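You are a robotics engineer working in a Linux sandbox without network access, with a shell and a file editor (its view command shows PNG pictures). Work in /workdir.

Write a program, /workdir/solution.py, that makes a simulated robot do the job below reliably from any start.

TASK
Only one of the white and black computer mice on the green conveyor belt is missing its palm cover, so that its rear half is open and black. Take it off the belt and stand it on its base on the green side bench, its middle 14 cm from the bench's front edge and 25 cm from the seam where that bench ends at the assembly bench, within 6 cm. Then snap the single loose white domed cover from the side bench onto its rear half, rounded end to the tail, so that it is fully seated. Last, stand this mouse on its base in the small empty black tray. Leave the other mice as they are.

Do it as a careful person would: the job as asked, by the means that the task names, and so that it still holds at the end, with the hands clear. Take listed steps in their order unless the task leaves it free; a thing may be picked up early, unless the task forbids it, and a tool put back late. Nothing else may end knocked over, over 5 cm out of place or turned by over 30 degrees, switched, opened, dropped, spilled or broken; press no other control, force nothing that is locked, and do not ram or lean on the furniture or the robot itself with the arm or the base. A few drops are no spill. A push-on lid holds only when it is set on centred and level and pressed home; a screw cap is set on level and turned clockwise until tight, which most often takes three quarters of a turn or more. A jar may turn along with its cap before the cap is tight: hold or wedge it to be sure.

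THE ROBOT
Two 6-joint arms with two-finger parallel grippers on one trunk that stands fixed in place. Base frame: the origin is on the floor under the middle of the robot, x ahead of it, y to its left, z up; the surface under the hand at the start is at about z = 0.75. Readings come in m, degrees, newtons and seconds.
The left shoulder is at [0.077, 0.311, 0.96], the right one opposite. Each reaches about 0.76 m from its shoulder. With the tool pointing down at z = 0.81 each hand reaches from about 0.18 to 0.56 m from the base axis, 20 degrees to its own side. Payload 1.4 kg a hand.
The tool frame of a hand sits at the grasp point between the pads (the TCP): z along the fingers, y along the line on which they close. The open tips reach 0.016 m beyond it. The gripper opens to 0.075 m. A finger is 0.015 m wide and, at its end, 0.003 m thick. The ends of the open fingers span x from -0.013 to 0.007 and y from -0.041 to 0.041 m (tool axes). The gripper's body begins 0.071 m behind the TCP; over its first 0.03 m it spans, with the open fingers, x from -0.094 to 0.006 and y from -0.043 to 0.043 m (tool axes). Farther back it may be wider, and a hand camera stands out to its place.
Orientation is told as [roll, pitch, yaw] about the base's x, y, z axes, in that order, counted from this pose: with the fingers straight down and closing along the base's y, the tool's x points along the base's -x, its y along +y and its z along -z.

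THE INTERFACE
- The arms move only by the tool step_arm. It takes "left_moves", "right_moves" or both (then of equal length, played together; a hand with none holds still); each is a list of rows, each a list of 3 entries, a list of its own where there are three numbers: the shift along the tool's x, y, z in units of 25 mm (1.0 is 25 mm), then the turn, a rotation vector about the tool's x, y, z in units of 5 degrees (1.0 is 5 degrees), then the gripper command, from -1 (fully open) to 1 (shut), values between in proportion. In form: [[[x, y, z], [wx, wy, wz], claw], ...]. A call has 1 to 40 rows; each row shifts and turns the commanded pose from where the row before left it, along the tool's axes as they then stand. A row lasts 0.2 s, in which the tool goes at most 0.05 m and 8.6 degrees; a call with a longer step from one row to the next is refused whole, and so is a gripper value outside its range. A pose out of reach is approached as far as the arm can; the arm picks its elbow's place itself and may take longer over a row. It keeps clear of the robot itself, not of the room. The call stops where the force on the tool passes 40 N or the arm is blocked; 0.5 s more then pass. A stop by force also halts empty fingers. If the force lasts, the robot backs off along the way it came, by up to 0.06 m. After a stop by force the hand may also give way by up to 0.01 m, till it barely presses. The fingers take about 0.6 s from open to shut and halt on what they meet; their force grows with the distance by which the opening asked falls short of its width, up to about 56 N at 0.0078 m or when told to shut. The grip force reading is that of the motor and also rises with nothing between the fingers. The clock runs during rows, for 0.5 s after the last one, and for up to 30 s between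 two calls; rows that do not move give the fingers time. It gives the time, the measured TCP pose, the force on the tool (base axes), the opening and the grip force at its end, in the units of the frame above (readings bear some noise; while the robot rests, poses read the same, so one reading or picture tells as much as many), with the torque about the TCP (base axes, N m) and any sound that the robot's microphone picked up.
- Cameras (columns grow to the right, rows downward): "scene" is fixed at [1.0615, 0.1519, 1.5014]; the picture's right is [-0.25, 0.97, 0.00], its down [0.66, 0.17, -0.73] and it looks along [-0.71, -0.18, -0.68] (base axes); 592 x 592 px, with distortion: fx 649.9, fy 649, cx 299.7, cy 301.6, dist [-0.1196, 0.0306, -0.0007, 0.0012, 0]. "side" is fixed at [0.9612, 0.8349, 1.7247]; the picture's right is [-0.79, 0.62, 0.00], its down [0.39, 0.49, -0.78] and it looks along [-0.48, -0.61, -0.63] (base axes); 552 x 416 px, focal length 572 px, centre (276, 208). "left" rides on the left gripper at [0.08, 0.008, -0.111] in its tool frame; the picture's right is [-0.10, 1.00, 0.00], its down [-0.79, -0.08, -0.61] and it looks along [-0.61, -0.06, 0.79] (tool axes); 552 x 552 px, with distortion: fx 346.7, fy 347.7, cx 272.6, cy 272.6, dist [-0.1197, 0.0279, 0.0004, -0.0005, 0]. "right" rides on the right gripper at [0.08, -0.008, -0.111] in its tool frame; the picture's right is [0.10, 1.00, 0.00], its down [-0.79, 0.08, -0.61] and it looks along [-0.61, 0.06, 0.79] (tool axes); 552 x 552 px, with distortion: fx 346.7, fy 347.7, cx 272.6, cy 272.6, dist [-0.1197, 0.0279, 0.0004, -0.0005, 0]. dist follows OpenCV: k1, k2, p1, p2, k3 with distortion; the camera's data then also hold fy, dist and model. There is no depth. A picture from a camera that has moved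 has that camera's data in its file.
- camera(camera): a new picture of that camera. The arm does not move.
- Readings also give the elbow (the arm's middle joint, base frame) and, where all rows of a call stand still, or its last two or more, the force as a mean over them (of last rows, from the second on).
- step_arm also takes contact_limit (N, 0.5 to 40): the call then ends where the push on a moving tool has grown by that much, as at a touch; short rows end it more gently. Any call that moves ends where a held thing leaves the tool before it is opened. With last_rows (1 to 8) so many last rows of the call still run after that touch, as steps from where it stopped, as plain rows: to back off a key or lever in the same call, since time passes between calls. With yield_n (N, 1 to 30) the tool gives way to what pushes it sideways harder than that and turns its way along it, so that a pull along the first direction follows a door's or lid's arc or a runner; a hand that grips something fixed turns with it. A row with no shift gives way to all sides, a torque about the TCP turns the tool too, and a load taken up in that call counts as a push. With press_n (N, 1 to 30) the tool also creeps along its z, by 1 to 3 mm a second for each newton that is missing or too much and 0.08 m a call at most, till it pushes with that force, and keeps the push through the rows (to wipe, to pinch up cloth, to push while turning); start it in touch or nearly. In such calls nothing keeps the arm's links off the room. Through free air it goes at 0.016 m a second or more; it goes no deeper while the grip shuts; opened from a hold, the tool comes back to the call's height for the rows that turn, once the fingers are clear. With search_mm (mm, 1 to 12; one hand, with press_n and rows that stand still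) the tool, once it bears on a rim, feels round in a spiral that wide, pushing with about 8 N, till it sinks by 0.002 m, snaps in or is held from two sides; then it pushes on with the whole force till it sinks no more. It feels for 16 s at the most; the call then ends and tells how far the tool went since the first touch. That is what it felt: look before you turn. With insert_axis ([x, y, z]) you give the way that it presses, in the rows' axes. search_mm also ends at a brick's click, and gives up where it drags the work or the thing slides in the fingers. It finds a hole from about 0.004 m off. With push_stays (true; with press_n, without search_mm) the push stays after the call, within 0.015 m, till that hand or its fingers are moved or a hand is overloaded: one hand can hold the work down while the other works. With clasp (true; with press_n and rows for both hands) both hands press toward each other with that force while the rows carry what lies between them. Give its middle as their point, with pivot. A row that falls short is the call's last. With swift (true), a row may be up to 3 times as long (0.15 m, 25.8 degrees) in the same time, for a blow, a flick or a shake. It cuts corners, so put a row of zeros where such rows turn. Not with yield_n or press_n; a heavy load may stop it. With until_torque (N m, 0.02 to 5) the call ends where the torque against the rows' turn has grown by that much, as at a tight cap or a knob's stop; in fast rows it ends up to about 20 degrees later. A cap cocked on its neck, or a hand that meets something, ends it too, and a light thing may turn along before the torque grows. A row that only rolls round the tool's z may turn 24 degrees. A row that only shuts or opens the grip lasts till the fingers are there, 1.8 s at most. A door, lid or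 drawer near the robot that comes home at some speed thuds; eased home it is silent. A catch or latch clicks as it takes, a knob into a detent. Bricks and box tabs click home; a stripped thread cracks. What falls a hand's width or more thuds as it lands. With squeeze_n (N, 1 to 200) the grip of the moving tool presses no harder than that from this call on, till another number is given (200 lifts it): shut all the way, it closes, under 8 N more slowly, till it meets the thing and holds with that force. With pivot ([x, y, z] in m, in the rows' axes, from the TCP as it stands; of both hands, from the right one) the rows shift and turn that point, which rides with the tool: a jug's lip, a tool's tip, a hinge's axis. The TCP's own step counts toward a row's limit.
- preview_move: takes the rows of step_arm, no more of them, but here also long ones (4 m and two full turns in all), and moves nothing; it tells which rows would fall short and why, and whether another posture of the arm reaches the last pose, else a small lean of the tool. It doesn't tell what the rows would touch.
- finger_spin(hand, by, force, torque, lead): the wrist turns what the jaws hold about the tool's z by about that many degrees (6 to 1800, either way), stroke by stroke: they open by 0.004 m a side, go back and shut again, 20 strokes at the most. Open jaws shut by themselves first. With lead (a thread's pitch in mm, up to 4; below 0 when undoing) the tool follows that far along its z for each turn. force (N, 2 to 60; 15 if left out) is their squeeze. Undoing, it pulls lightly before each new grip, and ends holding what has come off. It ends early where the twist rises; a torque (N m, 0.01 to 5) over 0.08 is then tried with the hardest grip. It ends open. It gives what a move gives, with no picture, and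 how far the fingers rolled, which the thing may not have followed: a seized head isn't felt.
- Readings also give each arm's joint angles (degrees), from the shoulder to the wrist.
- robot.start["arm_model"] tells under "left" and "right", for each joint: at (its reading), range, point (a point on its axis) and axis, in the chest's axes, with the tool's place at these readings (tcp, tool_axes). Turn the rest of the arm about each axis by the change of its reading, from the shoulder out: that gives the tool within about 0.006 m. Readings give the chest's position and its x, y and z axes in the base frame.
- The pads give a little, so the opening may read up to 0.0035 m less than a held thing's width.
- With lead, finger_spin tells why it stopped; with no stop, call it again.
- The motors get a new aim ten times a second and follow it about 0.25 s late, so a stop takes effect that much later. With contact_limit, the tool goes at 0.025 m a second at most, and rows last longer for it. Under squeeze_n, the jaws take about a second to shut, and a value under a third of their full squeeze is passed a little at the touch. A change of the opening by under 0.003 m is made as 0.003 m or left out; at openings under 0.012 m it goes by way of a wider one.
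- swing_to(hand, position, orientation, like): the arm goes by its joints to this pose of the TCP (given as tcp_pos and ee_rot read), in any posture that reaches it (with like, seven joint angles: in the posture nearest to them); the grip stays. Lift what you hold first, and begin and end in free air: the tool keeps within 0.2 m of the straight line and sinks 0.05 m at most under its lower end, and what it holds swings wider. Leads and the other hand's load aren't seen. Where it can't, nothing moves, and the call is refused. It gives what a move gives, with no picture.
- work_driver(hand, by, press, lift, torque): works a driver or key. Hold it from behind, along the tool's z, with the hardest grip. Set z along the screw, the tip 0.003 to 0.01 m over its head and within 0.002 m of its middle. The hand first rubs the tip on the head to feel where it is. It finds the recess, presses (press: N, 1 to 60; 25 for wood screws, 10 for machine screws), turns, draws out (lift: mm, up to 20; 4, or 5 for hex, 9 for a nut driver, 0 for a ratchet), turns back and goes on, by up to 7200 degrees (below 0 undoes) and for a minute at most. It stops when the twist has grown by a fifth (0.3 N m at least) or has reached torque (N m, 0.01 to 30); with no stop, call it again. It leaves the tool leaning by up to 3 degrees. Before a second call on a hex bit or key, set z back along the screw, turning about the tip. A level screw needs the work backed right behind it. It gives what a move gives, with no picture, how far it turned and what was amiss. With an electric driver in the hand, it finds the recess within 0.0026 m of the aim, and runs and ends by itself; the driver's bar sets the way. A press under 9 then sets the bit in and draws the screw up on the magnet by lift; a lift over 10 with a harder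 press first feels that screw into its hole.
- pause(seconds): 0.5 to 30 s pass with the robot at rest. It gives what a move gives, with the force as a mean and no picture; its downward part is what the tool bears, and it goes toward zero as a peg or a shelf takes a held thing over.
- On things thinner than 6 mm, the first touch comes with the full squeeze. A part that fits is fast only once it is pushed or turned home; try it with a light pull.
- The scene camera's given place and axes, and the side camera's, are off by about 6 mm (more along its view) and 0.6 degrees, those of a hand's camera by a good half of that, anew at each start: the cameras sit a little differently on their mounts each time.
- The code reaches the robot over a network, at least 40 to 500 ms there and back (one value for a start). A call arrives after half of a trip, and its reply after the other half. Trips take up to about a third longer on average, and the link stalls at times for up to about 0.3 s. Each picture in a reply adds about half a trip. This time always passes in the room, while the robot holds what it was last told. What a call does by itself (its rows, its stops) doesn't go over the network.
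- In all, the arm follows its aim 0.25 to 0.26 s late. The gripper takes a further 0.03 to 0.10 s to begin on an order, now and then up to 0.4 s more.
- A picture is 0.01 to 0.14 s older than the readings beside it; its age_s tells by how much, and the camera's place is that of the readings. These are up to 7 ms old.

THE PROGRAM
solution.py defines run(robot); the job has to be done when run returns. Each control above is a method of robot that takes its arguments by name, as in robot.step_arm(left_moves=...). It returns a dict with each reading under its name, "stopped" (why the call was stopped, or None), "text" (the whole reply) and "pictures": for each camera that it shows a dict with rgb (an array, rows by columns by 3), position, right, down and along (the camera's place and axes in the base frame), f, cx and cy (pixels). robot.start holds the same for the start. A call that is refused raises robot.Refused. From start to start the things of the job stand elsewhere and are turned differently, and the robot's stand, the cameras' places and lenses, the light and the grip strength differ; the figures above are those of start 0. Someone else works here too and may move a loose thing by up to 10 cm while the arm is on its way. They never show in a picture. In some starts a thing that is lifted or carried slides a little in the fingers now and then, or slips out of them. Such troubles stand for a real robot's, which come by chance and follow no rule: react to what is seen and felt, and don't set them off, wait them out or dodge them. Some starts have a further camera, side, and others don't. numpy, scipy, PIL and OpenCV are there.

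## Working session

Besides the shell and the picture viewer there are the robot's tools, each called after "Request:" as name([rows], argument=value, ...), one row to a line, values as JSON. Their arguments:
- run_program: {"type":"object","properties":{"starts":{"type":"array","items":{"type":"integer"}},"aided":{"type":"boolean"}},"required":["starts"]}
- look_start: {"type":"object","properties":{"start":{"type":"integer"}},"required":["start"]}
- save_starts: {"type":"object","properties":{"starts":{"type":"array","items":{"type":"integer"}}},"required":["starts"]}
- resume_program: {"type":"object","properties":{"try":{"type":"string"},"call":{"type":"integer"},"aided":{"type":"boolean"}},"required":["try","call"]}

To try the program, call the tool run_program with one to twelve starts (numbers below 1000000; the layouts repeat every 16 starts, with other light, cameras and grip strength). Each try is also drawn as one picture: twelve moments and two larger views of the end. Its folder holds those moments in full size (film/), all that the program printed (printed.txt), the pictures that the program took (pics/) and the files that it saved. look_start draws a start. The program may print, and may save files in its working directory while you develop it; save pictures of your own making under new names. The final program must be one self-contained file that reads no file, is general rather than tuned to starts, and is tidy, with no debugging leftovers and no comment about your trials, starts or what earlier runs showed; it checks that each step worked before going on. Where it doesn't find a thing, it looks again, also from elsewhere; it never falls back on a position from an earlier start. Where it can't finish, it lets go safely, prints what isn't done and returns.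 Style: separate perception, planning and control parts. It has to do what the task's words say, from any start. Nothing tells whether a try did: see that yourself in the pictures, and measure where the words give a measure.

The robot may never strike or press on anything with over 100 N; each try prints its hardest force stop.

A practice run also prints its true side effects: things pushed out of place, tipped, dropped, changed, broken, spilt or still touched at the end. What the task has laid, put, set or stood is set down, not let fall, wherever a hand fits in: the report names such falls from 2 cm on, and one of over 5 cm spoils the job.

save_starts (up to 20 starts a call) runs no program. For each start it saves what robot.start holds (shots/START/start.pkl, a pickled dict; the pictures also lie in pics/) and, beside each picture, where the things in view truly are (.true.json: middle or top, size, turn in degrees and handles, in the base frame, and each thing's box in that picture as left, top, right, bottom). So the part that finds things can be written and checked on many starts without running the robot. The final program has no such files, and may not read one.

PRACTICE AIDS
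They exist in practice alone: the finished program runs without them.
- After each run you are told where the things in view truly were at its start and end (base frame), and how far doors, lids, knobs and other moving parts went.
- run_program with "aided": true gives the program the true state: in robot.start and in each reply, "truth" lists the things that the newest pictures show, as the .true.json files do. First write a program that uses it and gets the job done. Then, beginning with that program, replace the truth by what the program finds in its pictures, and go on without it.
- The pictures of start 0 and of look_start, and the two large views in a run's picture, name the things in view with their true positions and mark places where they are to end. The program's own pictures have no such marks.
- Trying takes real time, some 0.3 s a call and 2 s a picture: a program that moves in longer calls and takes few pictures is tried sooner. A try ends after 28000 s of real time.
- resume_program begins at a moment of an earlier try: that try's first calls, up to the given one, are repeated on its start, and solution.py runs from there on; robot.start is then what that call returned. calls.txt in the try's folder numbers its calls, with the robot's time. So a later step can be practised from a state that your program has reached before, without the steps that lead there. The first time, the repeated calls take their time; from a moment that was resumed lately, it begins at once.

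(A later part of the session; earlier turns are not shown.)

```bash
cd /workdir && sed -n 1168,1600p solution.py
```

```text
# ======================================================================================
# The job
# ======================================================================================

GOAL_ON_BENCH = pose((0.14, 0.25, 0))       # from the front edge, and from the seam
BENCH_DEPTH = 0.30                          # from the front edge to the belt
SQUEEZE = {"open mouse": 45, "mouse": 45, "cover": 12}    # N
TAIL_FIRST = pose((0, 0, 3 * MM), turn("x", -3.5))        # the fingers then don't drag the main buttons down
PRESSES = ((39, 28), (41, 31), (37, 31))    # where along the mouse (mm), and how hard (N)
WORK_AREA = flat_pose(0.45, 0.0, TABLE_HEIGHT, 0), 0.52   # its middle and its radius
LOOKOUTS = (("right", 0.36, -0.12), ("left", 0.6, 0.2), ("left", 0.36, 0.1), ("right", 0.34, -0.35),
            ("right", 0.6, -0.02), ("left", 0.62, 0.38))
MOST_STEPS, MOST_TROUBLES = 24, 10


def centred(error, slack=1):
    """Whether a cover at this pose relative to its seat lies in its guides."""
    return max(*abs(error[:3, 3]) / MM / [1.4, 1.4, 2.8], np.linalg.norm(rotvec(error)) / 2.2) < slack


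def stands_in(tray, mouse):
    """Whether a mouse stands upright on the tray's floor."""
    local = inv(tray) @ mouse
    inside = (abs(apply(local, footprint("mouse"))[:, :2]) < np.array(BLOCKS["tray"][:2]) * MM - 2 * MM).all()
    return bool(inside and lean_of(local) < 6 and local[2, 3] < TRAY_FLOOR + 8 * MM)


class Job:
    """What is known of the room, and the steps of the work."""

    def __init__(self, robot):
        self.arms = {side: Arm(robot, side) for side in SIDES}
        self.fixed_cameras = [Camera(robot, name) for name in ("scene", "side") if name in robot.start["pictures"]]
        self.working = None
        self.bench, self.views = None, []
        self.mouse, self.cover, self.tray = Thing("open mouse"), Thing("cover"), Thing("tray")
        self.other_mice = []
        self.on_bench = self.in_tray = False
        self.presses = 0

    @property
    def covered(self):
        """Whether the cover lies on the mouse, snapped or not."""
        return self.mouse.kind == "mouse"

    @property
    def snapped(self):
        return self.covered and any(arm.heard_snap for arm in self.arms.values())

    def forget_snap(self):
        for arm in self.arms.values():
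            arm.heard_snap = False

    # ---------------------------------------------------------------- looking

    def use(self, side):
        """Takes all other arms out of the way, and returns this one."""
        for arm in self.arms.values():
            if arm.side != side:
                arm.park()
        self.working = side
        return self.arms.get(side)

    def overview(self, source):
        """A picture from a fixed camera or from a lookout; and the area that it serves for."""
        if source in LOOKOUTS:
            side, x, y = source
            middle = flat_pose(x, y, TABLE_HEIGHT, 0)
            return self.use(side).look_at(middle, 0, 0.42), (middle, 0.26)
        self.use(None)
        return source.view(), WORK_AREA

    def overviews(self):
        """The pictures of this survey, each taken when it is first needed."""
        for k, source in enumerate([*self.fixed_cameras, *LOOKOUTS]):
            if k == len(self.views):
                self.views.append(self.overview(source))
            yield self.views[k]

    def loose_things(self):
        return [self.mouse, self.tray] + [self.cover] * (not self.covered)

    def obstacles(self, thing):
        return [other for other in self.loose_things() + self.other_mice if other is not thing]

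    def find(self, view, kind, *where):
        """The pose of the job's own thing of this kind, leaving aside what belongs to the other mice; or None."""
        for T in find_all(view, kind, *where):
            across, along, _ = apply(inv(self.bench), T[:3, 3])
            if (kind != "open mouse" and across > BENCH_DEPTH) or (kind == "cover" and along < -0.12):
                continue
            if across > 0 and clearance(T[None, :3, 3], 0, self.other_mice) > 5 * MM:
                return T
        return None

    def locate(self, *kinds):
        """Searches the overviews for a thing of one of these kinds; returns its kind and its pose."""
        for view, area in self.overviews():
            for kind in kinds:
                T = self.find(view, kind, *area)
                if T is not None:
                    return kind, T
        raise Trouble("the %s is not in sight" % kinds[0])

    def locate_bench(self):
        views = [camera.first_view for camera in self.fixed_cameras + [arm.camera for arm in self.arms.values()]]
        for view, _ in self.overviews():
            views.append(view)
            bench = find_bench(views)
            if bench is not None:
                return bench
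        raise Trouble("the bench's seam is not in sight")

    def note_other_mice(self, poses):
        """Of finished mice at these poses, keeps those in mind that stand on the belt."""
        for T in poses:
            if apply(inv(self.bench), T[:3, 3])[0] > BENCH_DEPTH:
                self.other_mice = [mouse for mouse in self.other_mice if gap_between(mouse.T, T)[0] > 0.05]
                self.other_mice.append(Thing("mouse", T))

    def survey(self):
        """Finds the bench and the loose things, and sees what still holds of the work so far."""
        self.views, self.other_mice = [], []
        self.bench = self.locate_bench() if self.bench is None else self.bench
        view, area = next(self.overviews())
        self.note_other_mice(find_all(view, "mouse", *area))
        _, self.tray.T = self.locate("tray")
        if self.snapped:
            with suppress(Trouble):     # on the tray's rim it only shows from close by, where it was last held
                self.mouse.kind, self.mouse.T = self.locate("mouse", "open mouse")
        elif self.on_bench:
            _, self.mouse.T = self.locate("open mouse", "mouse", "mouse front")
            self.examine(hand_over_nose(self.mouse.T))
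        else:
            _, self.mouse.T = self.locate("open mouse")
        if not self.covered:
            _, self.cover.T = self.locate("cover")
            self.on_bench = self.on_bench and self.mouse_at_goal()
            self.forget_snap()

    def spot(self, arm, thing, heading, focus=pose()):
        """Finds a thing from a little way off, and from elsewhere if that won't do; returns the picture."""
        for aside, distance in ((0, 0.27), (45, 0.33), (-45, 0.33)):
            view = arm.look_at(thing.T @ focus, heading + aside, distance)
            for scope in ((0.045, 15, UPRIGHT), (0.14, 180, UPRIGHT), (0.14, 180, LEANING)):
                T = self.find(view, thing.kind, level(thing.T), *scope)
                if T is not None:
                    thing.T = T
                    return view
        raise Trouble("the %s is not where it was" % thing.kind)

    def inspect(self, arm, thing, heading):
        """Sees with this arm where a thing and its neighbours are."""
        view = self.spot(arm, thing, heading)
        if thing is self.mouse and not self.on_bench:
            around = find_all(view, "mouse", level(thing.T), 0.22)
            self.note_other_mice(T for T in around if gap_between(T, thing.T)[0] > 0.05)
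        for other in self.obstacles(thing):
            if gap_between(other.T, thing.T)[0] < 0.2:
                where = other.kind, level(other.T), 0.045, 15
                other.T = (find_all(view, *where) or find_all(arm.look_at(other.T, heading), *where) or [other.T])[0]

    def examine(self, side):
        """Looks over the mouse's nose to see whether the cover lies on or against its rear, and how."""
        front = Thing("mouse front", self.mouse.T)
        view = self.spot(self.use(side), front, yaw_of(front.T) + 90, SEAT)
        whole = find_all(view, "mouse", front.T, 0.02, 0)
        cover = find_cover_by(view, front.T)
        cover = front.T @ SEAT if cover is None and whole else cover
        self.mouse.kind, self.mouse.T = "open mouse", front.T
        if cover is not None and clearance(apply(cover, footprint("cover")), 0, [self.mouse]) < -5 * MM:
            self.mouse.kind, self.cover.T = "mouse", cover

    def rehearse(self, arm, base, tool):
        """Sees a thing with the empty hand held much as it will be with its load, which will then hide some of it."""
        expected = base.T
        self.inspect(arm, base, heading_of(base.T @ tool))
        if not close(expected, base.T, 0.045, 15):
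            raise Trouble("the %s has moved" % base.kind)
        arm.travel(pose(HOVER * UP) @ base.T @ tool)
        self.sight(arm.look(), base)

    def sight(self, view, thing, held=False):
        """Updates the pose of a thing that should be close to where it was."""
        T = track(view, thing.kind, thing.T, held)
        if T is None:
            T = (find_all(view, thing.kind, thing.T, 0.04, 15) + [None])[0]
        if T is None:
            raise Trouble("the %s is not where it was" % thing.kind)
        thing.T = T

    def check_hold(self, arm):
        """Sees how the load lies in the fingers now; returns the picture, with the load masked."""
        view, thing = arm.look(), arm.load
        thing.T = arm.T @ arm.held
        if not arm.holds():
            raise Trouble("the %s is not in the fingers" % thing.kind)
        self.sight(view, thing, held=True)
        arm.held = inv(arm.T) @ thing.T
        mask_out(view, thing.kind, thing.T)
        return view

    def cover_error(self, arm, grasp):
        """Sees the cover and the mouse under it from above; returns the cover's pose relative to its seat."""
        arm.travel(pose(HOVER * UP) @ self.cover.T @ grasp)
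        view, body = arm.look(), Thing("open mouse", self.mouse.T)
        self.sight(view, self.cover)
        mask_out(view, "cover", self.cover.T)
        self.sight(view, body)
        self.mouse.T = body.T
        if not shows_cover(view, self.cover.T, self.mouse.T):
            raise Trouble("the cover is not on the mouse")
        return inv(self.mouse.T @ SEAT) @ self.cover.T

    def mouse_at_goal(self):
        miss = np.linalg.norm((self.mouse.T - self.bench @ GOAL_ON_BENCH)[:2, 3])
        return bool(miss < 0.04 and lean_of(self.mouse.T) < 15)

    # ---------------------------------------------------------------- handling

    def descend(self, arm, thing, tool, heights):
        """Brings the tool down to a pose on a thing, and looks at each height before it goes on."""
        def aim(height):
            return thing.T @ pose((0, 0, height)) @ tool

        arm.travel(aim(heights[0]))
        for height in heights:
            for _ in range(3):
                if joint_room(arm.side, aim(heights[-1])) < -2:
                    raise Trouble("the %s is out of reach" % thing.kind)
                arm.move(aim(height), 0.05, 1.2 * MM + 0.05 * height)
                self.sight(arm.look(), thing)
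                miss = gap_between(arm.T, aim(height))[0]
                if miss < 2.5 * MM + 0.07 * height:
                    break
            if miss > 6 * MM + 0.15 * height:
                raise Trouble("the hand does not get to the %s" % thing.kind)

    def pick(self, arm, thing, grasp, lift):
        """Grips a thing and lifts it; returns the pose in which it rested."""
        self.descend(arm, thing, grasp, (HOVER, 15 * MM, 0))
        arm.shut(SQUEEZE[thing.kind])
        if not arm.holds():
            raise Trouble("the fingers missed the %s" % thing.kind)
        self.sight(arm.look(), thing)
        rest = thing.T
        arm.load, arm.held = thing, inv(arm.T) @ rest
        arm.way_back = shifted(arm.T, lift * UP), lift
        arm.move(arm.way_back[0], 0.05)
        self.check_hold(arm)
        return rest

    def fetch(self, thing, base, choices):
        """Takes a thing and carries it over the best end; choices() gives ends in the base's frame, and their costs.

        Returns the arm that holds it; or None, if it had to set the thing down on the way.
        """
        def plan(sides):
            return plan_carry(thing, base.T, *choices(), self.bench, self.obstacles(thing), sides)

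        rough = plan(SIDES)
        heading = heading_of(thing.T @ rough.grasp) if rough else 0
        first = rough.side if rough else nearer_side(thing.T)
        for side in sorted(SIDES, key=lambda side: side != first):
            arm = self.use(side)
            self.inspect(arm, thing, heading)
            carry = plan([side])
            if carry and not carry.relay and base in self.loose_things():
                self.rehearse(arm, base, inv(base.T) @ carry.end @ carry.grasp)
                carry = plan([side])
            if carry:
                break
        else:
            raise NoWay("no hand can take the %s" % thing.kind)
        thing.tried.append(carry)
        rest = self.pick(arm, thing, carry.grasp, carry.height)
        rest = level(rest) if propped(rest) else rest
        table = TABLE_HEIGHT if carry.relay else base.T[2, 3]
        arm.move(carried_over(rest, carry.end, table + carry.height) @ inv(arm.held), 0.1)
        if carry.relay:
            self.set_down(arm, carry.height)
            return None
        return arm

    def let_go(self, arm):
        """Opens the fingers and lifts them clear; returns the picture from there."""
        arm.load.T = arm.T @ arm.held
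        arm.open()
        arm.move(shifted(arm.T, HOVER * UP), 0.06)
        return arm.look()

    def set_down(self, arm, height):
        """Lowers the load from about this height until it stands, lets go, and sees where it is."""
        thing, meant = arm.load, arm.T @ arm.held
        if thing is self.mouse and held_by_nose(arm.held):
            meant = meant @ TAIL_FIRST
        self.check_hold(arm)
        if not close(thing.T, meant, 4 * MM, 2):
            arm.move(meant @ inv(arm.held), 0.05)
        arm.lower(height)
        self.sight(self.let_go(arm), thing)

    def recover(self):
        """Takes a load back to where it came from, and leaves both hands empty, open and clear of the things."""
        for arm in self.arms.values():
            if arm.load is not None and arm.holds():
                lifted, lift = arm.way_back
                with suppress(Trouble):
                    arm.rise(lifted[2, 3])
                    arm.move(lifted, 0.1)
                with suppress(Trouble):
                    arm.lower(lift)
            if arm.load is not None:
                arm.load.T = arm.T @ arm.held
            with suppress(Trouble):
                if arm.claw > 0:
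                    arm.open()
                arm.rise(FREE_HEIGHT)

    # ---------------------------------------------------------------- the steps

    def stand_on_bench(self):
        goal = Thing("goal", self.bench @ GOAL_ON_BENCH)
        arm = self.fetch(self.mouse, goal, lambda: bench_ends(goal.T, self.cover.T, self.tray.T))
        if arm:
            self.set_down(arm, (arm.T @ arm.held)[2, 3] - TABLE_HEIGHT)
            self.on_bench = self.mouse_at_goal()

    def bring_cover(self):
        try:
            arm = self.fetch(self.cover, self.mouse, lambda: (np.array([SEAT]), np.zeros(1)))
        except NoWay:
            self.on_bench = False       # the mouse is to be stood anew, where it leaves room for the cover
            raise
        if arm:
            self.lay_cover(arm)

    def lay_cover(self, arm):
        """Guides the held cover down to its seat, watching both, and lets go of it."""
        def over_seat(height):
            return self.mouse.T @ pose((0, 0.5 * MM, height)) @ SEAT @ inv(arm.held)

        def watch():
            self.sight(self.check_hold(arm), self.mouse)
            if self.mouse.T[2, 3] > stood[2, 3] + 0.02:
                raise Trouble("the mouse hangs on the cover")

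        stood = self.mouse.T
        watch()
        for height in np.array([38, 24, 12, 6, 3]) * MM:
            for _ in range(3 if height > 5 * MM else 5):
                if joint_room(arm.side, over_seat(height)) < -1:
                    raise Trouble("the cover's seat is out of reach")
                arm.move(over_seat(height), 0.04, 0.8 * MM + 0.04 * height)
                watch()
                miss = np.linalg.norm((inv(self.mouse.T) @ self.cover.T - SEAT)[:2, 3] - [0, 0.5 * MM])
                if miss < 0.7 * MM + 0.12 * height:
                    break
        arm.push(over_seat(0), arm.held[:3, 3], -2.5 * self.mouse.T[:3, 2])
        self.mouse.kind = "mouse"
        self.let_go(arm)

    def hand_for_cover(self):
        """The arm and the grasp for the cover that lies on the mouse, once that arm has seen it."""
        hand = hand_for_seat(self.mouse.T, self.cover.T, self.working)
        if hand is None:
            raise Trouble("no hand can reach the cover on the mouse")
        if hand[0] != self.working:
            self.examine(hand[0])
        if not self.covered:
            raise Trouble("the cover is not on the mouse")
        return self.arms[hand[0]], hand[1]

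    def seat_cover(self):
        """Presses the cover home if it lies centred on the mouse, and else lays it anew."""
        arm, grasp = self.hand_for_cover()
        if self.presses < len(PRESSES) and centred(self.cover_error(arm, grasp)):
            self.presses += 1
            self.press(arm, heading_of(SEAT @ grasp), *PRESSES[self.presses - 1])
            if not centred(self.cover_error(arm, grasp), 2):
                self.forget_snap()
        else:
            self.presses = 0
            self.examine(arm.side)
            arm, grasp = self.hand_for_cover()
            self.pick(arm, self.cover, grasp, CARRY_HEIGHTS[2])
            self.mouse.kind = "open mouse"
            self.lay_cover(arm)

    def press(self, arm, heading, y, force):
        """Pushes on the cover's dome with the shut fingertips."""
        tool = tips_at(y, np.interp(y, [33, 47], [40.2, 33.9]), heading)
        arm.shut(30)
        self.descend(arm, self.mouse, tool, (15 * MM, 4 * MM))
        arm.push(self.mouse.T @ tool, (0, 0, 16 * MM), -force * self.mouse.T[:3, 2])
        arm.ease_off(12 * MM)
        arm.move(shifted(arm.T, 10 * MM * UP), 0.05)
        arm.open()
        self.cover.T = self.mouse.T @ SEAT

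    def stand_in_tray(self):
        if gap_between(self.mouse.T, self.tray.T)[0] < 0.05:
            arm = self.use(nearer_side(self.tray.T))
            self.inspect(arm, self.mouse, 0)
            self.check_tray(arm)
        arm = None if self.in_tray else self.fetch(self.mouse, self.tray, tray_ends)
        if not arm:
            return
        ends, costs = tray_ends()
        height = CARRY_HEIGHTS[1] - TRAY_FLOOR
        self.sight(self.check_hold(arm), self.tray)
        k = best_end(arm.side, arm.T, arm.held, self.tray.T @ ends, costs)
        if k is None:
            raise Trouble("the tray is out of reach")
        above = pose(height * UP) @ ends[k]
        for _ in range(4):
            arm.move(self.tray.T @ above @ inv(arm.held), 0.06, 2 * MM)
            self.sight(self.check_hold(arm), self.tray)
            if close(self.mouse.T, self.tray.T @ above, 5 * MM, 3):
                break
        self.set_down(arm, height)
        self.check_tray(arm)

    def check_tray(self, arm):
        view = arm.look_at(self.tray.T, heading_of(arm.T))
        self.sight(view, self.mouse)
        mask_out(view, "mouse", self.mouse.T)
        self.sight(view, self.tray)
        self.in_tray = stands_in(self.tray.T, self.mouse.T)

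    def steps_left(self):
```

Request:
run_program(starts=[827304,698905,864234,978475,804924,320013,344702,981759,610000,720001,655362,938419])

```text
start 827304: the program ran to its end; ended at 284 s after 151 calls; force stops 0; side effects: none; picture: runs/054_start827304/film.png
truly, at the start (base frame, m): loose-covered mouse middle [0.695, 0.179, 0.772], turned -116.0 degrees; side bench top [0.34, 0.08, 0.75], turned -90.0 degrees; black tray top [0.366, -0.364, 0.754], turned -168.0 degrees; white palm cover middle [0.34, -0.07, 0.762], turned -90.0 degrees; bag of light guides middle [0.355, 0.5, 0.798], turned -90.0 degrees; frosted light guide middle [0.515, -0.215, 0.757], turned -81.0 degrees; frosted light guide middle [0.53, -0.238, 0.759], turned 0.0 degrees; frosted light guide middle [0.543, -0.225, 0.752], turned -157.0 degrees; frosted light guide middle [0.545, -0.239, 0.758], turned -134.0 degrees; black parts tray middle [0.366, -0.364, 0.76], turned -168.0 degrees; frosted light guide middle [0.548, -0.251, 0.76], turned -110.0 degrees; frosted light guide middle [0.555, -0.264, 0.77], turned -180.0 degrees; frosted light guide middle [0.556, -0.268, 0.761], turned -111.0 degrees; frosted light guide middle [0.57, -0.252, 0.767], turned 52.0 degrees; frosted light guide middle [0.562, -0.274, 0.754], turned -131.0 degrees; left mouse button middle [0.558, -0.024, 0.78], turned to -0.0 degrees (shut 0.0, open 1.0)
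truly, at the end (base frame, m): loose-covered mouse middle [0.366, -0.367, 0.773], turned 177.0 degrees; side bench top [0.34, 0.08, 0.75], turned -90.0 degrees; black tray top [0.366, -0.364, 0.754], turned -168.0 degrees; bag of light guides middle [0.355, 0.5, 0.798], turned -90.0 degrees; white palm cover middle [0.364, -0.405, 0.778], turned 177.0 degrees; frosted light guide middle [0.366, -0.377, 0.782], turned 177.0 degrees; yellow speed button middle [0.367, -0.357, 0.788], slid to -0.0 (shut 0.0, open 0.001); yellow thumb button middle [0.336, -0.353, 0.776], slid to -0.0 (shut 0.0, open 0.001); left mouse button middle [0.349, -0.339, 0.781], turned to -0.0 degrees (shut 0.0, open 1.0); scroll wheel middle [0.368, -0.332, 0.778], turned to 0.0 degrees (shut 0.0, open 360.0); right mouse button middle [0.386, -0.341, 0.781], turned to -0.0 degrees (shut 0.0, open 1.0); black parts tray middle [0.366, -0.364, 0.76], turned -168.0 degrees; left mouse button middle [0.554, 0.639, 0.78], turned to -0.0 degrees (shut 0.0, open 1.0); yellow thumb button middle [0.564, 0.623, 0.775], slid to -0.0 (shut 0.0, open 0.001); scroll wheel middle [0.55, 0.659, 0.777], turned to -0.0 degrees (shut 0.0, open 360.0); frosted light guide middle [0.53, -0.238, 0.759], turned 0.0 degrees
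truly, parts that move: left mouse button turns from 0 (shut) to 1 (open) degrees: -0 at the start, -0 to -0 on the way, -0 at the end; yellow thumb button slides from 0 (shut) to 1 (open) mm: -0 at the start, -0 to -0 on the way, -0 at the end; scroll wheel turns from 0 (shut) to 360 (open) degrees: -0 at the start, -0 to -0 on the way, -0 at the end; yellow speed button slides from 0 (shut) to 1 (open) mm: -0 at the start, -0 to -0 on the way, -0 at the end; right mouse button turns from 0 (shut) to 1 (open) degrees: -0 at the start, -0 to -0 on the way, -0 at the end; right mouse button turns from 0 (shut) to 1 (open) degrees: -0 at the start, -0 to -0 on the way, -0 at the end; scroll wheel turns from 0 (shut) to 360 (open) degrees: -0 at the start, -0 to -0 on the way, -0 at the end; left mouse button turns from 0 (shut) to 1 (open) degrees: -0 at the start, -0 to -0 on the way, -0 at the end
Done.

start 698905: the program ran to its end; ended at 316 s after 183 calls; force stops 0; side effects: none; picture: runs/054_start698905/film.png
truly, at the start (base frame, m): loose-covered mouse middle [0.631, 0.243, 0.772], turned -82.0 degrees; side bench top [0.34, 0.13, 0.75], turned -90.0 degrees; black tray top [0.361, -0.317, 0.754], turned 162.0 degrees; bag of light guides middle [0.355, 0.55, 0.798], turned -90.0 degrees; white palm cover middle [0.34, -0.02, 0.762], turned -90.0 degrees; black parts tray middle [0.361, -0.317, 0.76], turned 162.0 degrees; frosted light guide middle [0.515, -0.165, 0.757], turned -81.0 degrees; frosted light guide middle [0.53, -0.188, 0.759], turned 0.0 degrees; frosted light guide middle [0.543, -0.175, 0.752], turned -157.0 degrees; frosted light guide middle [0.545, -0.189, 0.758], turned -134.0 degrees; frosted light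 guide middle [0.548, -0.201, 0.76], turned -110.0 degrees; frosted light guide middle [0.555, -0.214, 0.77], turned -180.0 degrees; frosted light guide middle [0.556, -0.218, 0.761], turned -111.0 degrees; frosted light guide middle [0.57, -0.202, 0.767], turned 52.0 degrees; frosted light guide middle [0.562, -0.224, 0.754], turned -131.0 degrees; frosted light guide middle [0.57, -0.225, 0.762], turned -8.0 degrees
truly, at the end (base frame, m): loose-covered mouse middle [0.361, -0.318, 0.773], turned -25.0 degrees; side bench top [0.34, 0.13, 0.75], turned -90.0 degrees; black tray top [0.361, -0.317, 0.754], turned 162.0 degrees; bag of light guides middle [0.355, 0.55, 0.798], turned -90.0 degrees; scroll wheel middle [0.346, -0.349, 0.778], turned to 0.0 degrees (shut 0.0, open 360.0); right mouse button middle [0.333, -0.334, 0.781], turned to -0.0 degrees (shut 0.0, open 1.0); left mouse button middle [0.366, -0.349, 0.781], turned to -0.0 degrees (shut 0.0, open 1.0); yellow speed button middle [0.357, -0.326, 0.788], slid to -0.0 (shut 0.0, open 0.001); yellow thumb button middle [0.383, -0.342, 0.776], slid to -0.0 (shut 0.0, open 0.001); frosted light guide middle [0.365, -0.308, 0.782], turned -25.0 degrees; black parts tray middle [0.361, -0.317, 0.76], turned 162.0 degrees; white palm cover middle [0.377, -0.282, 0.778], turned -26.0 degrees; right mouse button middle [0.574, 0.368, 0.78], turned to -0.0 degrees (shut 0.0, open 1.0); scroll wheel middle [0.566, 0.35, 0.777], turned to -0.0 degrees (shut 0.0, open 360.0); left mouse button middle [0.574, 0.332, 0.78], turned to -0.0 degrees (shut 0.0, open 1.0); yellow speed button middle [0.591, 0.35, 0.787], slid to -0.0 (shut 0.0, open 0.001)
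truly, parts that move: right mouse button turns from 0 (shut) to 1 (open) degrees: -0 at the start, -0 to -0 on the way, -0 at the end; scroll wheel turns from 0 (shut) to 360 (open) degrees: -0 at the start, -0 to -0 on the way, -0 at the end; left mouse button turns from 0 (shut) to 1 (open) degrees: -0 at the start, -0 to -0 on the way, -0 at the end; yellow speed button slides from 0 (shut) to 1 (open) mm: -0 at the start, -0 to -0 on the way, -0 at the end; left mouse button turns from 0 (shut) to 1 (open) degrees: -0 at the start, -0 to -0 on the way, -0 at the end; scroll wheel turns from 0 (shut) to 360 (open) degrees: -0 at the start, -0 to -0 on the way, -0 at the end; yellow thumb button slides from 0 (shut) to 1 (open) mm: -0 at the start, -0 to -0 on the way, -0 at the end; right mouse button turns from 0 (shut) to 1 (open) degrees: -0 at the start, -0 to -0 on the way, -0 at the end
Done.

start 864234: the program ran to its end; ended at 301 s after 178 calls; force stops 0; side effects: none; picture: runs/054_start864234/film.png
truly, at the start (base frame, m): loose-covered mouse middle [0.697, 0.188, 0.772], turned -93.0 degrees; side bench top [0.39, 0.18, 0.75], turned -90.0 degrees; black tray top [0.421, -0.154, 0.754], turned 13.0 degrees; white palm cover middle [0.39, 0.03, 0.762], turned -90.0 degrees; black parts tray middle [0.421, -0.154, 0.76], turned 13.0 degrees; scroll wheel middle [0.605, 0.096, 0.777], turned to -0.0 degrees (shut 0.0, open 360.0); frosted light guide middle [0.565, -0.115, 0.757], turned -81.0 degrees; left mouse button middle [0.608, 0.076, 0.78], turned to -0.0 degrees (shut 0.0, open 1.0); right mouse button middle [0.618, 0.111, 0.78], turned to -0.0 degrees (shut 0.0, open 1.0); frosted light guide middle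 [0.58, -0.138, 0.759], turned 0.0 degrees; yellow speed button middle [0.629, 0.089, 0.787], slid to -0.0 (shut 0.0, open 0.001); yellow thumb button middle [0.618, 0.06, 0.775], slid to -0.0 (shut 0.0, open 0.001); frosted light guide middle [0.593, -0.125, 0.752], turned -157.0 degrees; frosted light guide middle [0.595, -0.139, 0.758], turned -134.0 degrees; frosted light guide middle [0.598, -0.151, 0.76], turned -110.0 degrees; frosted light guide middle [0.605, -0.164, 0.77], turned -180.0 degrees
truly, at the end (base frame, m): loose-covered mouse middle [0.424, -0.153, 0.773], turned -175.0 degrees; side bench top [0.39, 0.18, 0.75], turned -90.0 degrees; black tray top [0.421, -0.154, 0.754], turned 13.0 degrees; bag of light guides middle [0.405, 0.6, 0.798], turned -90.0 degrees; white palm cover middle [0.428, -0.192, 0.778], turned -175.0 degrees; frosted light guide middle [0.425, -0.164, 0.782], turned -175.0 degrees; yellow thumb button middle [0.393, -0.143, 0.776], slid to -0.0 (shut 0.0, open 0.001); scroll wheel middle [0.616, 0.4, 0.777], turned to -0.0 degrees (shut 0.0, open 360.0); yellow speed button middle [0.424, -0.144, 0.788], slid to -0.0 (shut 0.0, open 0.001); right mouse button middle [0.624, 0.418, 0.78], turned to -0.0 degrees (shut 0.0, open 1.0); black parts tray middle [0.421, -0.154, 0.76], turned 13.0 degrees; left mouse button middle [0.404, -0.128, 0.781], turned to -0.0 degrees (shut 0.0, open 1.0); left mouse button middle [0.624, 0.382, 0.78], turned to -0.0 degrees (shut 0.0, open 1.0); yellow speed button middle [0.641, 0.4, 0.787], slid to -0.0 (shut 0.0, open 0.001); scroll wheel middle [0.422, -0.119, 0.778], turned to -0.0 degrees (shut 0.0, open 360.0); right mouse button middle [0.44, -0.125, 0.781], turned to -0.0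 degrees (shut 0.0, open 1.0)
truly, parts that move: scroll wheel turns from 0 (shut) to 360 (open) degrees: -0 at the start, -0 to -0 on the way, -0 at the end; left mouse button turns from 0 (shut) to 1 (open) degrees: -0 at the start, -0 to -0 on the way, -0 at the end; right mouse button turns from 0 (shut) to 1 (open) degrees: -0 at the start, -0 to -0 on the way, -0 at the end; yellow speed button slides from 0 (shut) to 1 (open) mm: -0 at the start, -0 to -0 on the way, -0 at the end; yellow thumb button slides from 0 (shut) to 1 (open) mm: -0 at the start, -0 to -0 on the way, -0 at the end; scroll wheel turns from 0 (shut) to 360 (open) degrees: -0 at the start, -0 to -0 on the way, -0 at the end; left mouse button turns from 0 (shut) to 1 (open) degrees: -0 at the start, -0 to -0 on the way, -0 at the end; right mouse button turns from 0 (shut) to 1 (open) degrees: -0 at the start, -0 to -0 on the way, 0 at the end
Done.

start 978475: the program ran to its end; ended at 266 s after 161 calls; force stops 0; side effects: none; picture: runs/054_start978475/film.png
truly, at the start (base frame, m): loose-covered mouse middle [0.583, 0.157, 0.772], turned -99.0 degrees; side bench top [0.34, 0.13, 0.75], turned -90.0 degrees; black tray top [0.316, -0.187, 0.754], turned 36.0 degrees; white palm cover middle [0.34, -0.02, 0.762], turned -90.0 degrees; black parts tray middle [0.316, -0.187, 0.76], turned 36.0 degrees; bag of light guides middle [0.355, 0.55, 0.798], turned -90.0 degrees; frosted light guide middle [0.515, -0.165, 0.757], turned -81.0 degrees; frosted light guide middle [0.53, -0.188, 0.759], turned 0.0 degrees; frosted light guide middle [0.543, -0.175, 0.752], turned -157.0 degrees; frosted light guide middle [0.545, -0.189, 0.758], turned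 -134.0 degrees; frosted light guide middle [0.548, -0.201, 0.76], turned -110.0 degrees; frosted light guide middle [0.555, -0.214, 0.77], turned -180.0 degrees; left mouse button middle [0.558, 0.026, 0.78], turned to -0.0 degrees (shut 0.0, open 1.0); yellow thumb button middle [0.568, 0.01, 0.775], slid to -0.0 (shut 0.0, open 0.001); frosted light guide middle [0.556, -0.218, 0.761], turned -111.0 degrees; scroll wheel middle [0.555, 0.046, 0.777], turned to -0.0 degrees (shut 0.0, open 360.0)
truly, at the end (base frame, m): loose-covered mouse middle [0.317, -0.188, 0.773], turned -143.0 degrees; side bench top [0.34, 0.13, 0.75], turned -90.0 degrees; black tray top [0.316, -0.187, 0.754], turned 36.0 degrees; bag of light guides middle [0.355, 0.55, 0.798], turned -90.0 degrees; white palm cover middle [0.34, -0.219, 0.778], turned -143.0 degrees; frosted light guide middle [0.323, -0.196, 0.782], turned -143.0 degrees; yellow thumb button middle [0.284, -0.196, 0.776], slid to -0.0 (shut 0.0, open 0.001); yellow speed button middle [0.311, -0.18, 0.788], slid to -0.0 (shut 0.0, open 0.001); left mouse button middle [0.286, -0.177, 0.781], turned to -0.0 degrees (shut 0.0, open 1.0); black parts tray middle [0.316, -0.187, 0.76], turned 36.0 degrees; scroll wheel middle [0.296, -0.16, 0.778], turned to 0.0 degrees (shut 0.0, open 360.0); right mouse button middle [0.316, -0.156, 0.781], turned to -0.0 degrees (shut 0.0, open 1.0); right mouse button middle [0.574, 0.368, 0.78], turned to -0.0 degrees (shut 0.0, open 1.0); scroll wheel middle [0.566, 0.35, 0.777], turned to -0.0 degrees (shut 0.0, open 360.0); left mouse button middle [0.574, 0.332, 0.78], turned to -0.0 degrees (shut 0.0, open 1.0); yellow speed button middle [0.591, 0.35, 0.787], slid to -0.0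 (shut 0.0, open 0.001)
truly, parts that move: left mouse button turns from 0 (shut) to 1 (open) degrees: -0 at the start, -0 to -0 on the way, -0 at the end; yellow thumb button slides from 0 (shut) to 1 (open) mm: -0 at the start, -0 to -0 on the way, -0 at the end; scroll wheel turns from 0 (shut) to 360 (open) degrees: -0 at the start, -0 to -0 on the way, 0 at the end; right mouse button turns from 0 (shut) to 1 (open) degrees: -0 at the start, -0 to -0 on the way, -0 at the end; yellow speed button slides from 0 (shut) to 1 (open) mm: -0 at the start, -0 to -0 on the way, -0 at the end; scroll wheel turns from 0 (shut) to 360 (open) degrees: -0 at the start, -0 to -0 on the way, -0 at the end; right mouse button turns from 0 (shut) to 1 (open) degrees: -0 at the start, -0 to -0 on the way, -0 at the end; left mouse button turns from 0 (shut) to 1 (open) degrees: -0 at the start, -0 to -0 on the way, -0 at the end
Done.

start 804924: the program ran to its end; ended at 281 s after 160 calls; force stops 0; side effects: none; picture: runs/054_start804924/film.png
truly, at the start (base frame, m): loose-covered mouse middle [0.614, 0.251, 0.772], turned -90.0 degrees; side bench top [0.29, 0.18, 0.75], turned -90.0 degrees; black tray top [0.321, -0.15, 0.754], turned 156.0 degrees; bag of light guides middle [0.305, 0.6, 0.798], turned -90.0 degrees; white palm cover middle [0.29, 0.03, 0.762], turned -90.0 degrees; black parts tray middle [0.321, -0.15, 0.76], turned 156.0 degrees; frosted light guide middle [0.465, -0.115, 0.757], turned -81.0 degrees; frosted light guide middle [0.48, -0.138, 0.759], turned 0.0 degrees; right mouse button middle [0.524, 0.418, 0.78], turned to -0.0 degrees (shut 0.0, open 1.0); left mouse button middle [0.504, 0.739, 0.78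], turned to -0.0 degrees (shut 0.0, open 1.0); left mouse button middle [0.508, 0.076, 0.78], turned to -0.0 degrees (shut 0.0, open 1.0); scroll wheel middle [0.516, 0.4, 0.777], turned to -0.0 degrees (shut 0.0, open 360.0); frosted light guide middle [0.493, -0.125, 0.752], turned -157.0 degrees; frosted light guide middle [0.495, -0.139, 0.758], turned -134.0 degrees; yellow thumb button middle [0.518, 0.06, 0.775], slid to -0.0 (shut 0.0, open 0.001); scroll wheel middle [0.505, 0.096, 0.777], turned to -0.0 degrees (shut 0.0, open 360.0)
truly, at the end (base frame, m): loose-covered mouse middle [0.32, -0.149, 0.773], turned -23.0 degrees; side bench top [0.29, 0.18, 0.75], turned -90.0 degrees; black tray top [0.321, -0.15, 0.754], turned 156.0 degrees; bag of light guides middle [0.305, 0.6, 0.798], turned -90.0 degrees; scroll wheel middle [0.516, 0.4, 0.777], turned to -0.0 degrees (shut 0.0, open 360.0); right mouse button middle [0.524, 0.418, 0.78], turned to -0.0 degrees (shut 0.0, open 1.0); left mouse button middle [0.524, 0.382, 0.78], turned to -0.0 degrees (shut 0.0, open 1.0); yellow speed button middle [0.541, 0.4, 0.787], slid to -0.0 (shut 0.0, open 0.001); yellow thumb button middle [0.538, 0.369, 0.775], slid to -0.0 (shut 0.0, open 0.001); finished mouse middle [0.551, 0.4, 0.772], turned -90.0 degrees; scroll wheel middle [0.306, -0.181, 0.778], turned to -0.0 degrees (shut 0.0, open 360.0); frosted light guide middle [0.561, 0.4, 0.781], turned -90.0 degrees; left mouse button middle [0.326, -0.181, 0.781], turned to -0.0 degrees (shut 0.0, open 1.0); right mouse button middle [0.293, -0.167, 0.781], turned to -0.0 degrees (shut 0.0, open 1.0); yellow thumb button middle [0.343, -0.172, 0.776], slid to -0.0 (shut 0.0, open 0.001); yellow speed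 button middle [0.316, -0.158, 0.788], slid to -0.0 (shut 0.0, open 0.001)
truly, parts that move: right mouse button turns from 0 (shut) to 1 (open) degrees: -0 at the start, -0 to -0 on the way, -0 at the end; left mouse button turns from 0 (shut) to 1 (open) degrees: -0 at the start, -0 to -0 on the way, -0 at the end; left mouse button turns from 0 (shut) to 1 (open) degrees: -0 at the start, -0 to -0 on the way, -0 at the end; scroll wheel turns from 0 (shut) to 360 (open) degrees: -0 at the start, -0 to -0 on the way, -0 at the end; yellow thumb button slides from 0 (shut) to 1 (open) mm: -0 at the start, -0 to -0 on the way, -0 at the end; scroll wheel turns from 0 (shut) to 360 (open) degrees: -0 at the start, -0 to -0 on the way, -0 at the end; scroll wheel turns from 0 (shut) to 360 (open) degrees: -0 at the start, -0 to -0 on the way, -0 at the end; left mouse button turns from 0 (shut) to 1 (open) degrees: -0 at the start, -0 to -0 on the way, -0 at the end
Done.

start 320013: the program ran to its end; ended at 359 s after 220 calls; force stops 0; side effects: none; picture: runs/054_start320013/film.png
truly, at the start (base frame, m): loose-covered mouse middle [0.686, 0.186, 0.772], turned -125.0 degrees; side bench top [0.34, 0.08, 0.75], turned -90.0 degrees; black tray top [0.356, -0.279, 0.754], turned 98.0 degrees; bag of light guides middle [0.355, 0.5, 0.798], turned -90.0 degrees; white palm cover middle [0.34, -0.07, 0.762], turned -90.0 degrees; black parts tray middle [0.356, -0.279, 0.76], turned 98.0 degrees; frosted light guide middle [0.515, -0.215, 0.757], turned -81.0 degrees; frosted light guide middle [0.53, -0.238, 0.759], turned 0.0 degrees; left mouse button middle [0.558, -0.024, 0.78], turned to -0.0 degrees (shut 0.0, open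 1.0); frosted light guide middle [0.543, -0.225, 0.752], turned -157.0 degrees; scroll wheel middle [0.555, -0.004, 0.777], turned to -0.0 degrees (shut 0.0, open 360.0); yellow thumb button middle [0.568, -0.04, 0.775], slid to -0.0 (shut 0.0, open 0.001); frosted light guide middle [0.545, -0.239, 0.758], turned -134.0 degrees; frosted light guide middle [0.548, -0.251, 0.76], turned -110.0 degrees; frosted light guide middle [0.555, -0.264, 0.77], turned -180.0 degrees; yellow speed button middle [0.579, -0.011, 0.787], slid to -0.0 (shut 0.0, open 0.001)
truly, at the end (base frame, m): loose-covered mouse middle [0.357, -0.279, 0.773], turned -90.0 degrees; side bench top [0.34, 0.08, 0.75], turned -90.0 degrees; black tray top [0.356, -0.279, 0.754], turned 98.0 degrees; bag of light guides middle [0.355, 0.5, 0.798], turned -90.0 degrees; yellow thumb button middle [0.345, -0.31, 0.776], slid to -0.0 (shut 0.0, open 0.001); left mouse button middle [0.33, -0.298, 0.781], turned to -0.0 degrees (shut 0.0, open 1.0); yellow speed button middle [0.347, -0.279, 0.788], slid to -0.0 (shut 0.0, open 0.001); scroll wheel middle [0.322, -0.279, 0.778], turned to 0.0 degrees (shut 0.0, open 360.0); frosted light guide middle [0.367, -0.279, 0.782], turned -90.0 degrees; right mouse button middle [0.33, -0.261, 0.781], turned to -0.0 degrees (shut 0.0, open 1.0); white palm cover middle [0.395, -0.279, 0.778], turned -89.0 degrees; black parts tray middle [0.356, -0.279, 0.76], turned 98.0 degrees; right mouse button middle [0.574, 0.318, 0.78], turned to -0.0 degrees (shut 0.0, open 1.0); scroll wheel middle [0.566, 0.3, 0.777], turned to -0.0 degrees (shut 0.0, open 360.0); frosted light guide middle [0.53, -0.238, 0.759], turned 0.0 degrees; frosted light guide middle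 [0.556, -0.268, 0.761], turned -111.0 degrees
truly, parts that move: left mouse button turns from 0 (shut) to 1 (open) degrees: -0 at the start, -0 to -0 on the way, -0 at the end; scroll wheel turns from 0 (shut) to 360 (open) degrees: -0 at the start, -0 to -0 on the way, 0 at the end; yellow thumb button slides from 0 (shut) to 1 (open) mm: -0 at the start, -0 to -0 on the way, -0 at the end; yellow speed button slides from 0 (shut) to 1 (open) mm: -0 at the start, -0 to -0 on the way, -0 at the end; right mouse button turns from 0 (shut) to 1 (open) degrees: -0 at the start, -0 to -0 on the way, -0 at the end; left mouse button turns from 0 (shut) to 1 (open) degrees: -0 at the start, -0 to -0 on the way, -0 at the end; scroll wheel turns from 0 (shut) to 360 (open) degrees: -0 at the start, -0 to -0 on the way, -0 at the end; right mouse button turns from 0 (shut) to 1 (open) degrees: -0 at the start, -0 to -0 on the way, -0 at the end
Looking again, because the left arm was stopped
Done.

start 344702: the program ran to its end; ended at 286 s after 155 calls; force stops 0; side effects: none; picture: runs/054_start344702/film.png
truly, at the start (base frame, m): loose-covered mouse middle [0.714, 0.155, 0.772], turned -119.0 degrees; side bench top [0.34, 0.08, 0.75], turned -90.0 degrees; black tray top [0.38, -0.287, 0.754], turned -72.0 degrees; bag of light guides middle [0.355, 0.5, 0.798], turned -90.0 degrees; white palm cover middle [0.34, -0.07, 0.762], turned -90.0 degrees; black parts tray middle [0.38, -0.287, 0.76], turned -72.0 degrees; left mouse button middle [0.554, 0.639, 0.78], turned to -0.0 degrees (shut 0.0, open 1.0); scroll wheel middle [0.55, 0.659, 0.777], turned to -0.0 degrees (shut 0.0, open 360.0); yellow speed button middle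 [0.574, 0.653, 0.787], slid to -0.0 (shut 0.0, open 0.001); right mouse button middle [0.562, 0.674, 0.78], turned to -0.0 degrees (shut 0.0, open 1.0); frosted light guide middle [0.594, 0.648, 0.781], turned -104.0 degrees; finished mouse middle [0.584, 0.65, 0.772], turned -104.0 degrees; frosted light guide middle [0.515, -0.215, 0.757], turned -81.0 degrees; right mouse button middle [0.574, 0.318, 0.78], turned to -0.0 degrees (shut 0.0, open 1.0); frosted light guide middle [0.53, -0.238, 0.759], turned 0.0 degrees; scroll wheel middle [0.566, 0.3, 0.777], turned to -0.0 degrees (shut 0.0, open 360.0)
truly, at the end (base frame, m): loose-covered mouse middle [0.379, -0.287, 0.773], turned 108.0 degrees; side bench top [0.34, 0.08, 0.75], turned -90.0 degrees; black tray top [0.38, -0.287, 0.754], turned -72.0 degrees; bag of light guides middle [0.355, 0.5, 0.798], turned -90.0 degrees; white palm cover middle [0.342, -0.299, 0.778], turned 108.0 degrees; frosted light guide middle [0.369, -0.29, 0.782], turned 108.0 degrees; yellow speed button middle [0.388, -0.284, 0.788], slid to -0.0 (shut 0.0, open 0.001); right mouse button middle [0.41, -0.296, 0.781], turned to -0.0 degrees (shut 0.0, open 1.0); black parts tray middle [0.38, -0.287, 0.76], turned -72.0 degrees; scroll wheel middle [0.412, -0.276, 0.778], turned to -0.0 degrees (shut 0.0, open 360.0); left mouse button middle [0.399, -0.261, 0.781], turned to -0.0 degrees (shut 0.0, open 1.0); yellow thumb button middle [0.382, -0.254, 0.776], slid to -0.0 (shut 0.0, open 0.001); left mouse button middle [0.554, 0.639, 0.78], turned to -0.0 degrees (shut 0.0, open 1.0); scroll wheel middle [0.55, 0.659, 0.777], turned to -0.0 degrees (shut 0.0, open 360.0); right mouse button middle [0.574, 0.318, 0.78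], turned to -0.0 degrees (shut 0.0, open 1.0); frosted light guide middle [0.53, -0.238, 0.759], turned 0.0 degrees
truly, parts that move: left mouse button turns from 0 (shut) to 1 (open) degrees: -0 at the start, -0 to -0 on the way, -0 at the end; scroll wheel turns from 0 (shut) to 360 (open) degrees: -0 at the start, -0 to -0 on the way, -0 at the end; yellow speed button slides from 0 (shut) to 1 (open) mm: -0 at the start, -0 to -0 on the way, -0 at the end; right mouse button turns from 0 (shut) to 1 (open) degrees: -0 at the start, -0 to -0 on the way, -0 at the end; right mouse button turns from 0 (shut) to 1 (open) degrees: -0 at the start, -0 to -0 on the way, -0 at the end; scroll wheel turns from 0 (shut) to 360 (open) degrees: -0 at the start, -0 to -0 on the way, -0 at the end; scroll wheel turns from 0 (shut) to 360 (open) degrees: -0 at the start, -0 to -0 on the way, -0 at the end; right mouse button turns from 0 (shut) to 1 (open) degrees: -0 at the start, -0 to -0 on the way, -0 at the end
Done.

start 981759: the program ran to its end; ended at 246 s after 152 calls; force stops 0; side effects: none; picture: runs/054_start981759/film.png
truly, at the start (base frame, m): loose-covered mouse middle [0.645, 0.188, 0.772], turned -130.0 degrees; side bench top [0.34, 0.13, 0.75], turned -90.0 degrees; black tray top [0.352, -0.268, 0.754], turned 120.0 degrees; white palm cover middle [0.34, -0.02, 0.762], turned -90.0 degrees; black parts tray middle [0.352, -0.268, 0.76], turned 120.0 degrees; bag of light guides middle [0.355, 0.55, 0.798], turned -90.0 degrees; frosted light guide middle [0.515, -0.165, 0.757], turned -81.0 degrees; frosted light guide middle [0.53, -0.188, 0.759], turned 0.0 degrees; frosted light guide middle [0.543, -0.175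, 0.752], turned -157.0 degrees; frosted light guide middle [0.545, -0.189, 0.758], turned -134.0 degrees; frosted light guide middle [0.548, -0.201, 0.76], turned -110.0 degrees; frosted light guide middle [0.555, -0.214, 0.77], turned -180.0 degrees; left mouse button middle [0.558, 0.026, 0.78], turned to -0.0 degrees (shut 0.0, open 1.0); frosted light guide middle [0.556, -0.218, 0.761], turned -111.0 degrees; yellow thumb button middle [0.568, 0.01, 0.775], slid to -0.0 (shut 0.0, open 0.001); frosted light guide middle [0.57, -0.202, 0.767], turned 52.0 degrees
truly, at the end (base frame, m): loose-covered mouse middle [0.352, -0.269, 0.773], turned 127.0 degrees; side bench top [0.34, 0.13, 0.75], turned -90.0 degrees; black tray top [0.352, -0.268, 0.754], turned 120.0 degrees; bag of light guides middle [0.355, 0.55, 0.798], turned -90.0 degrees; white palm cover middle [0.321, -0.292, 0.778], turned 128.0 degrees; frosted light guide middle [0.344, -0.275, 0.782], turned 127.0 degrees; yellow speed button middle [0.36, -0.263, 0.788], slid to -0.0 (shut 0.0, open 0.001); right mouse button middle [0.384, -0.267, 0.781], turned to -0.0 degrees (shut 0.0, open 1.0); black parts tray middle [0.352, -0.268, 0.76], turned 120.0 degrees; yellow thumb button middle [0.343, -0.237, 0.776], slid to -0.0 (shut 0.0, open 0.001); left mouse button middle [0.362, -0.238, 0.781], turned to -0.0 degrees (shut 0.0, open 1.0); scroll wheel middle [0.38, -0.248, 0.778], turned to 0.0 degrees (shut 0.0, open 360.0); right mouse button middle [0.574, 0.368, 0.78], turned to -0.0 degrees (shut 0.0, open 1.0); scroll wheel middle [0.566, 0.35, 0.777], turned to -0.0 degrees (shut 0.0, open 360.0); left mouse button middle [0.574, 0.332, 0.78], turned to -0.0 degrees (shut 0.0, open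 1.0); yellow speed button middle [0.591, 0.35, 0.787], slid to -0.0 (shut 0.0, open 0.001)
truly, parts that move: left mouse button turns from 0 (shut) to 1 (open) degrees: -0 at the start, -0 to -0 on the way, -0 at the end; yellow thumb button slides from 0 (shut) to 1 (open) mm: -0 at the start, -0 to -0 on the way, -0 at the end; right mouse button turns from 0 (shut) to 1 (open) degrees: -0 at the start, -0 to -0 on the way, -0 at the end; scroll wheel turns from 0 (shut) to 360 (open) degrees: -0 at the start, -0 to -0 on the way, 0 at the end; left mouse button turns from 0 (shut) to 1 (open) degrees: -0 at the start, -0 to -0 on the way, -0 at the end; yellow speed button slides from 0 (shut) to 1 (open) mm: -0 at the start, -0 to -0 on the way, -0 at the end; left mouse button turns from 0 (shut) to 1 (open) degrees: -0 at the start, -0 to -0 on the way, -0 at the end; scroll wheel turns from 0 (shut) to 360 (open) degrees: -0 at the start, -0 to -0 on the way, -0 at the end
Done.

start 610000: the program ran to its end; ended at 308 s after 179 calls; force stops 0; side effects: none; picture: runs/054_start610000/film.png
truly, at the start (base frame, m): loose-covered mouse middle [0.583, 0.174, 0.772], turned 64.0 degrees; side bench top [0.34, 0.08, 0.75], turned -90.0 degrees; black tray top [0.318, -0.278, 0.754], turned 28.0 degrees; bag of light guides middle [0.355, 0.5, 0.798], turned -90.0 degrees; black parts tray middle [0.318, -0.278, 0.76], turned 28.0 degrees; white palm cover middle [0.34, -0.07, 0.762], turned -90.0 degrees; frosted light guide middle [0.515, -0.215, 0.757], turned -81.0 degrees; frosted light guide middle [0.53, -0.238, 0.759], turned 0.0 degrees; frosted light guide middle [0.545, -0.239, 0.758], turned -134.0 degrees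; frosted light guide middle [0.543, -0.225, 0.752], turned -157.0 degrees; frosted light guide middle [0.548, -0.251, 0.76], turned -110.0 degrees; frosted light guide middle [0.555, -0.264, 0.77], turned -180.0 degrees; frosted light guide middle [0.556, -0.268, 0.761], turned -111.0 degrees; left mouse button middle [0.554, 0.639, 0.78], turned to -0.0 degrees (shut 0.0, open 1.0); frosted light guide middle [0.57, -0.252, 0.767], turned 52.0 degrees; frosted light guide middle [0.562, -0.274, 0.754], turned -131.0 degrees
truly, at the end (base frame, m): loose-covered mouse middle [0.32, -0.277, 0.773], turned 20.0 degrees; side bench top [0.34, 0.08, 0.75], turned -90.0 degrees; black tray top [0.318, -0.278, 0.754], turned 28.0 degrees; bag of light guides middle [0.355, 0.5, 0.798], turned -90.0 degrees; right mouse button middle [0.312, -0.308, 0.781], turned to -0.0 degrees (shut 0.0, open 1.0); scroll wheel middle [0.332, -0.31, 0.778], turned to -0.0 degrees (shut 0.0, open 360.0); yellow speed button middle [0.323, -0.286, 0.788], slid to -0.0 (shut 0.0, open 0.001); left mouse button middle [0.346, -0.296, 0.781], turned to -0.0 degrees (shut 0.0, open 1.0); frosted light guide middle [0.317, -0.267, 0.782], turned 20.0 degrees; yellow thumb button middle [0.353, -0.279, 0.776], slid to -0.0 (shut 0.0, open 0.001); black parts tray middle [0.318, -0.278, 0.76], turned 28.0 degrees; white palm cover middle [0.307, -0.241, 0.778], turned 19.0 degrees; left mouse button middle [0.554, 0.639, 0.78], turned to -0.0 degrees (shut 0.0, open 1.0); yellow thumb button middle [0.564, 0.623, 0.775], slid to -0.0 (shut 0.0, open 0.001); scroll wheel middle [0.55, 0.659, 0.777], turned to -0.0 degrees (shut 0.0, open 360.0); right mouse button middle [0.574, 0.318, 0.78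], turned to -0.0 degrees (shut 0.0, open 1.0)
truly, parts that move: left mouse button turns from 0 (shut) to 1 (open) degrees: -0 at the start, -0 to -0 on the way, -0 at the end; yellow thumb button slides from 0 (shut) to 1 (open) mm: -0 at the start, -0 to -0 on the way, -0 at the end; scroll wheel turns from 0 (shut) to 360 (open) degrees: -0 at the start, -0 to -0 on the way, -0 at the end; right mouse button turns from 0 (shut) to 1 (open) degrees: -0 at the start, -0 to -0 on the way, -0 at the end; scroll wheel turns from 0 (shut) to 360 (open) degrees: -0 at the start, -0 to -0 on the way, -0 at the end; yellow speed button slides from 0 (shut) to 1 (open) mm: -0 at the start, -0 to -0 on the way, -0 at the end; right mouse button turns from 0 (shut) to 1 (open) degrees: -0 at the start, -0 to -0 on the way, -0 at the end; left mouse button turns from 0 (shut) to 1 (open) degrees: -0 at the start, -0 to -0 on the way, -0 at the end
Looking again, because the left arm was stopped
Done.

start 720001: the program ran to its end; ended at 373 s after 196 calls; force stops 0; side effects: none; picture: runs/054_start720001/film.png
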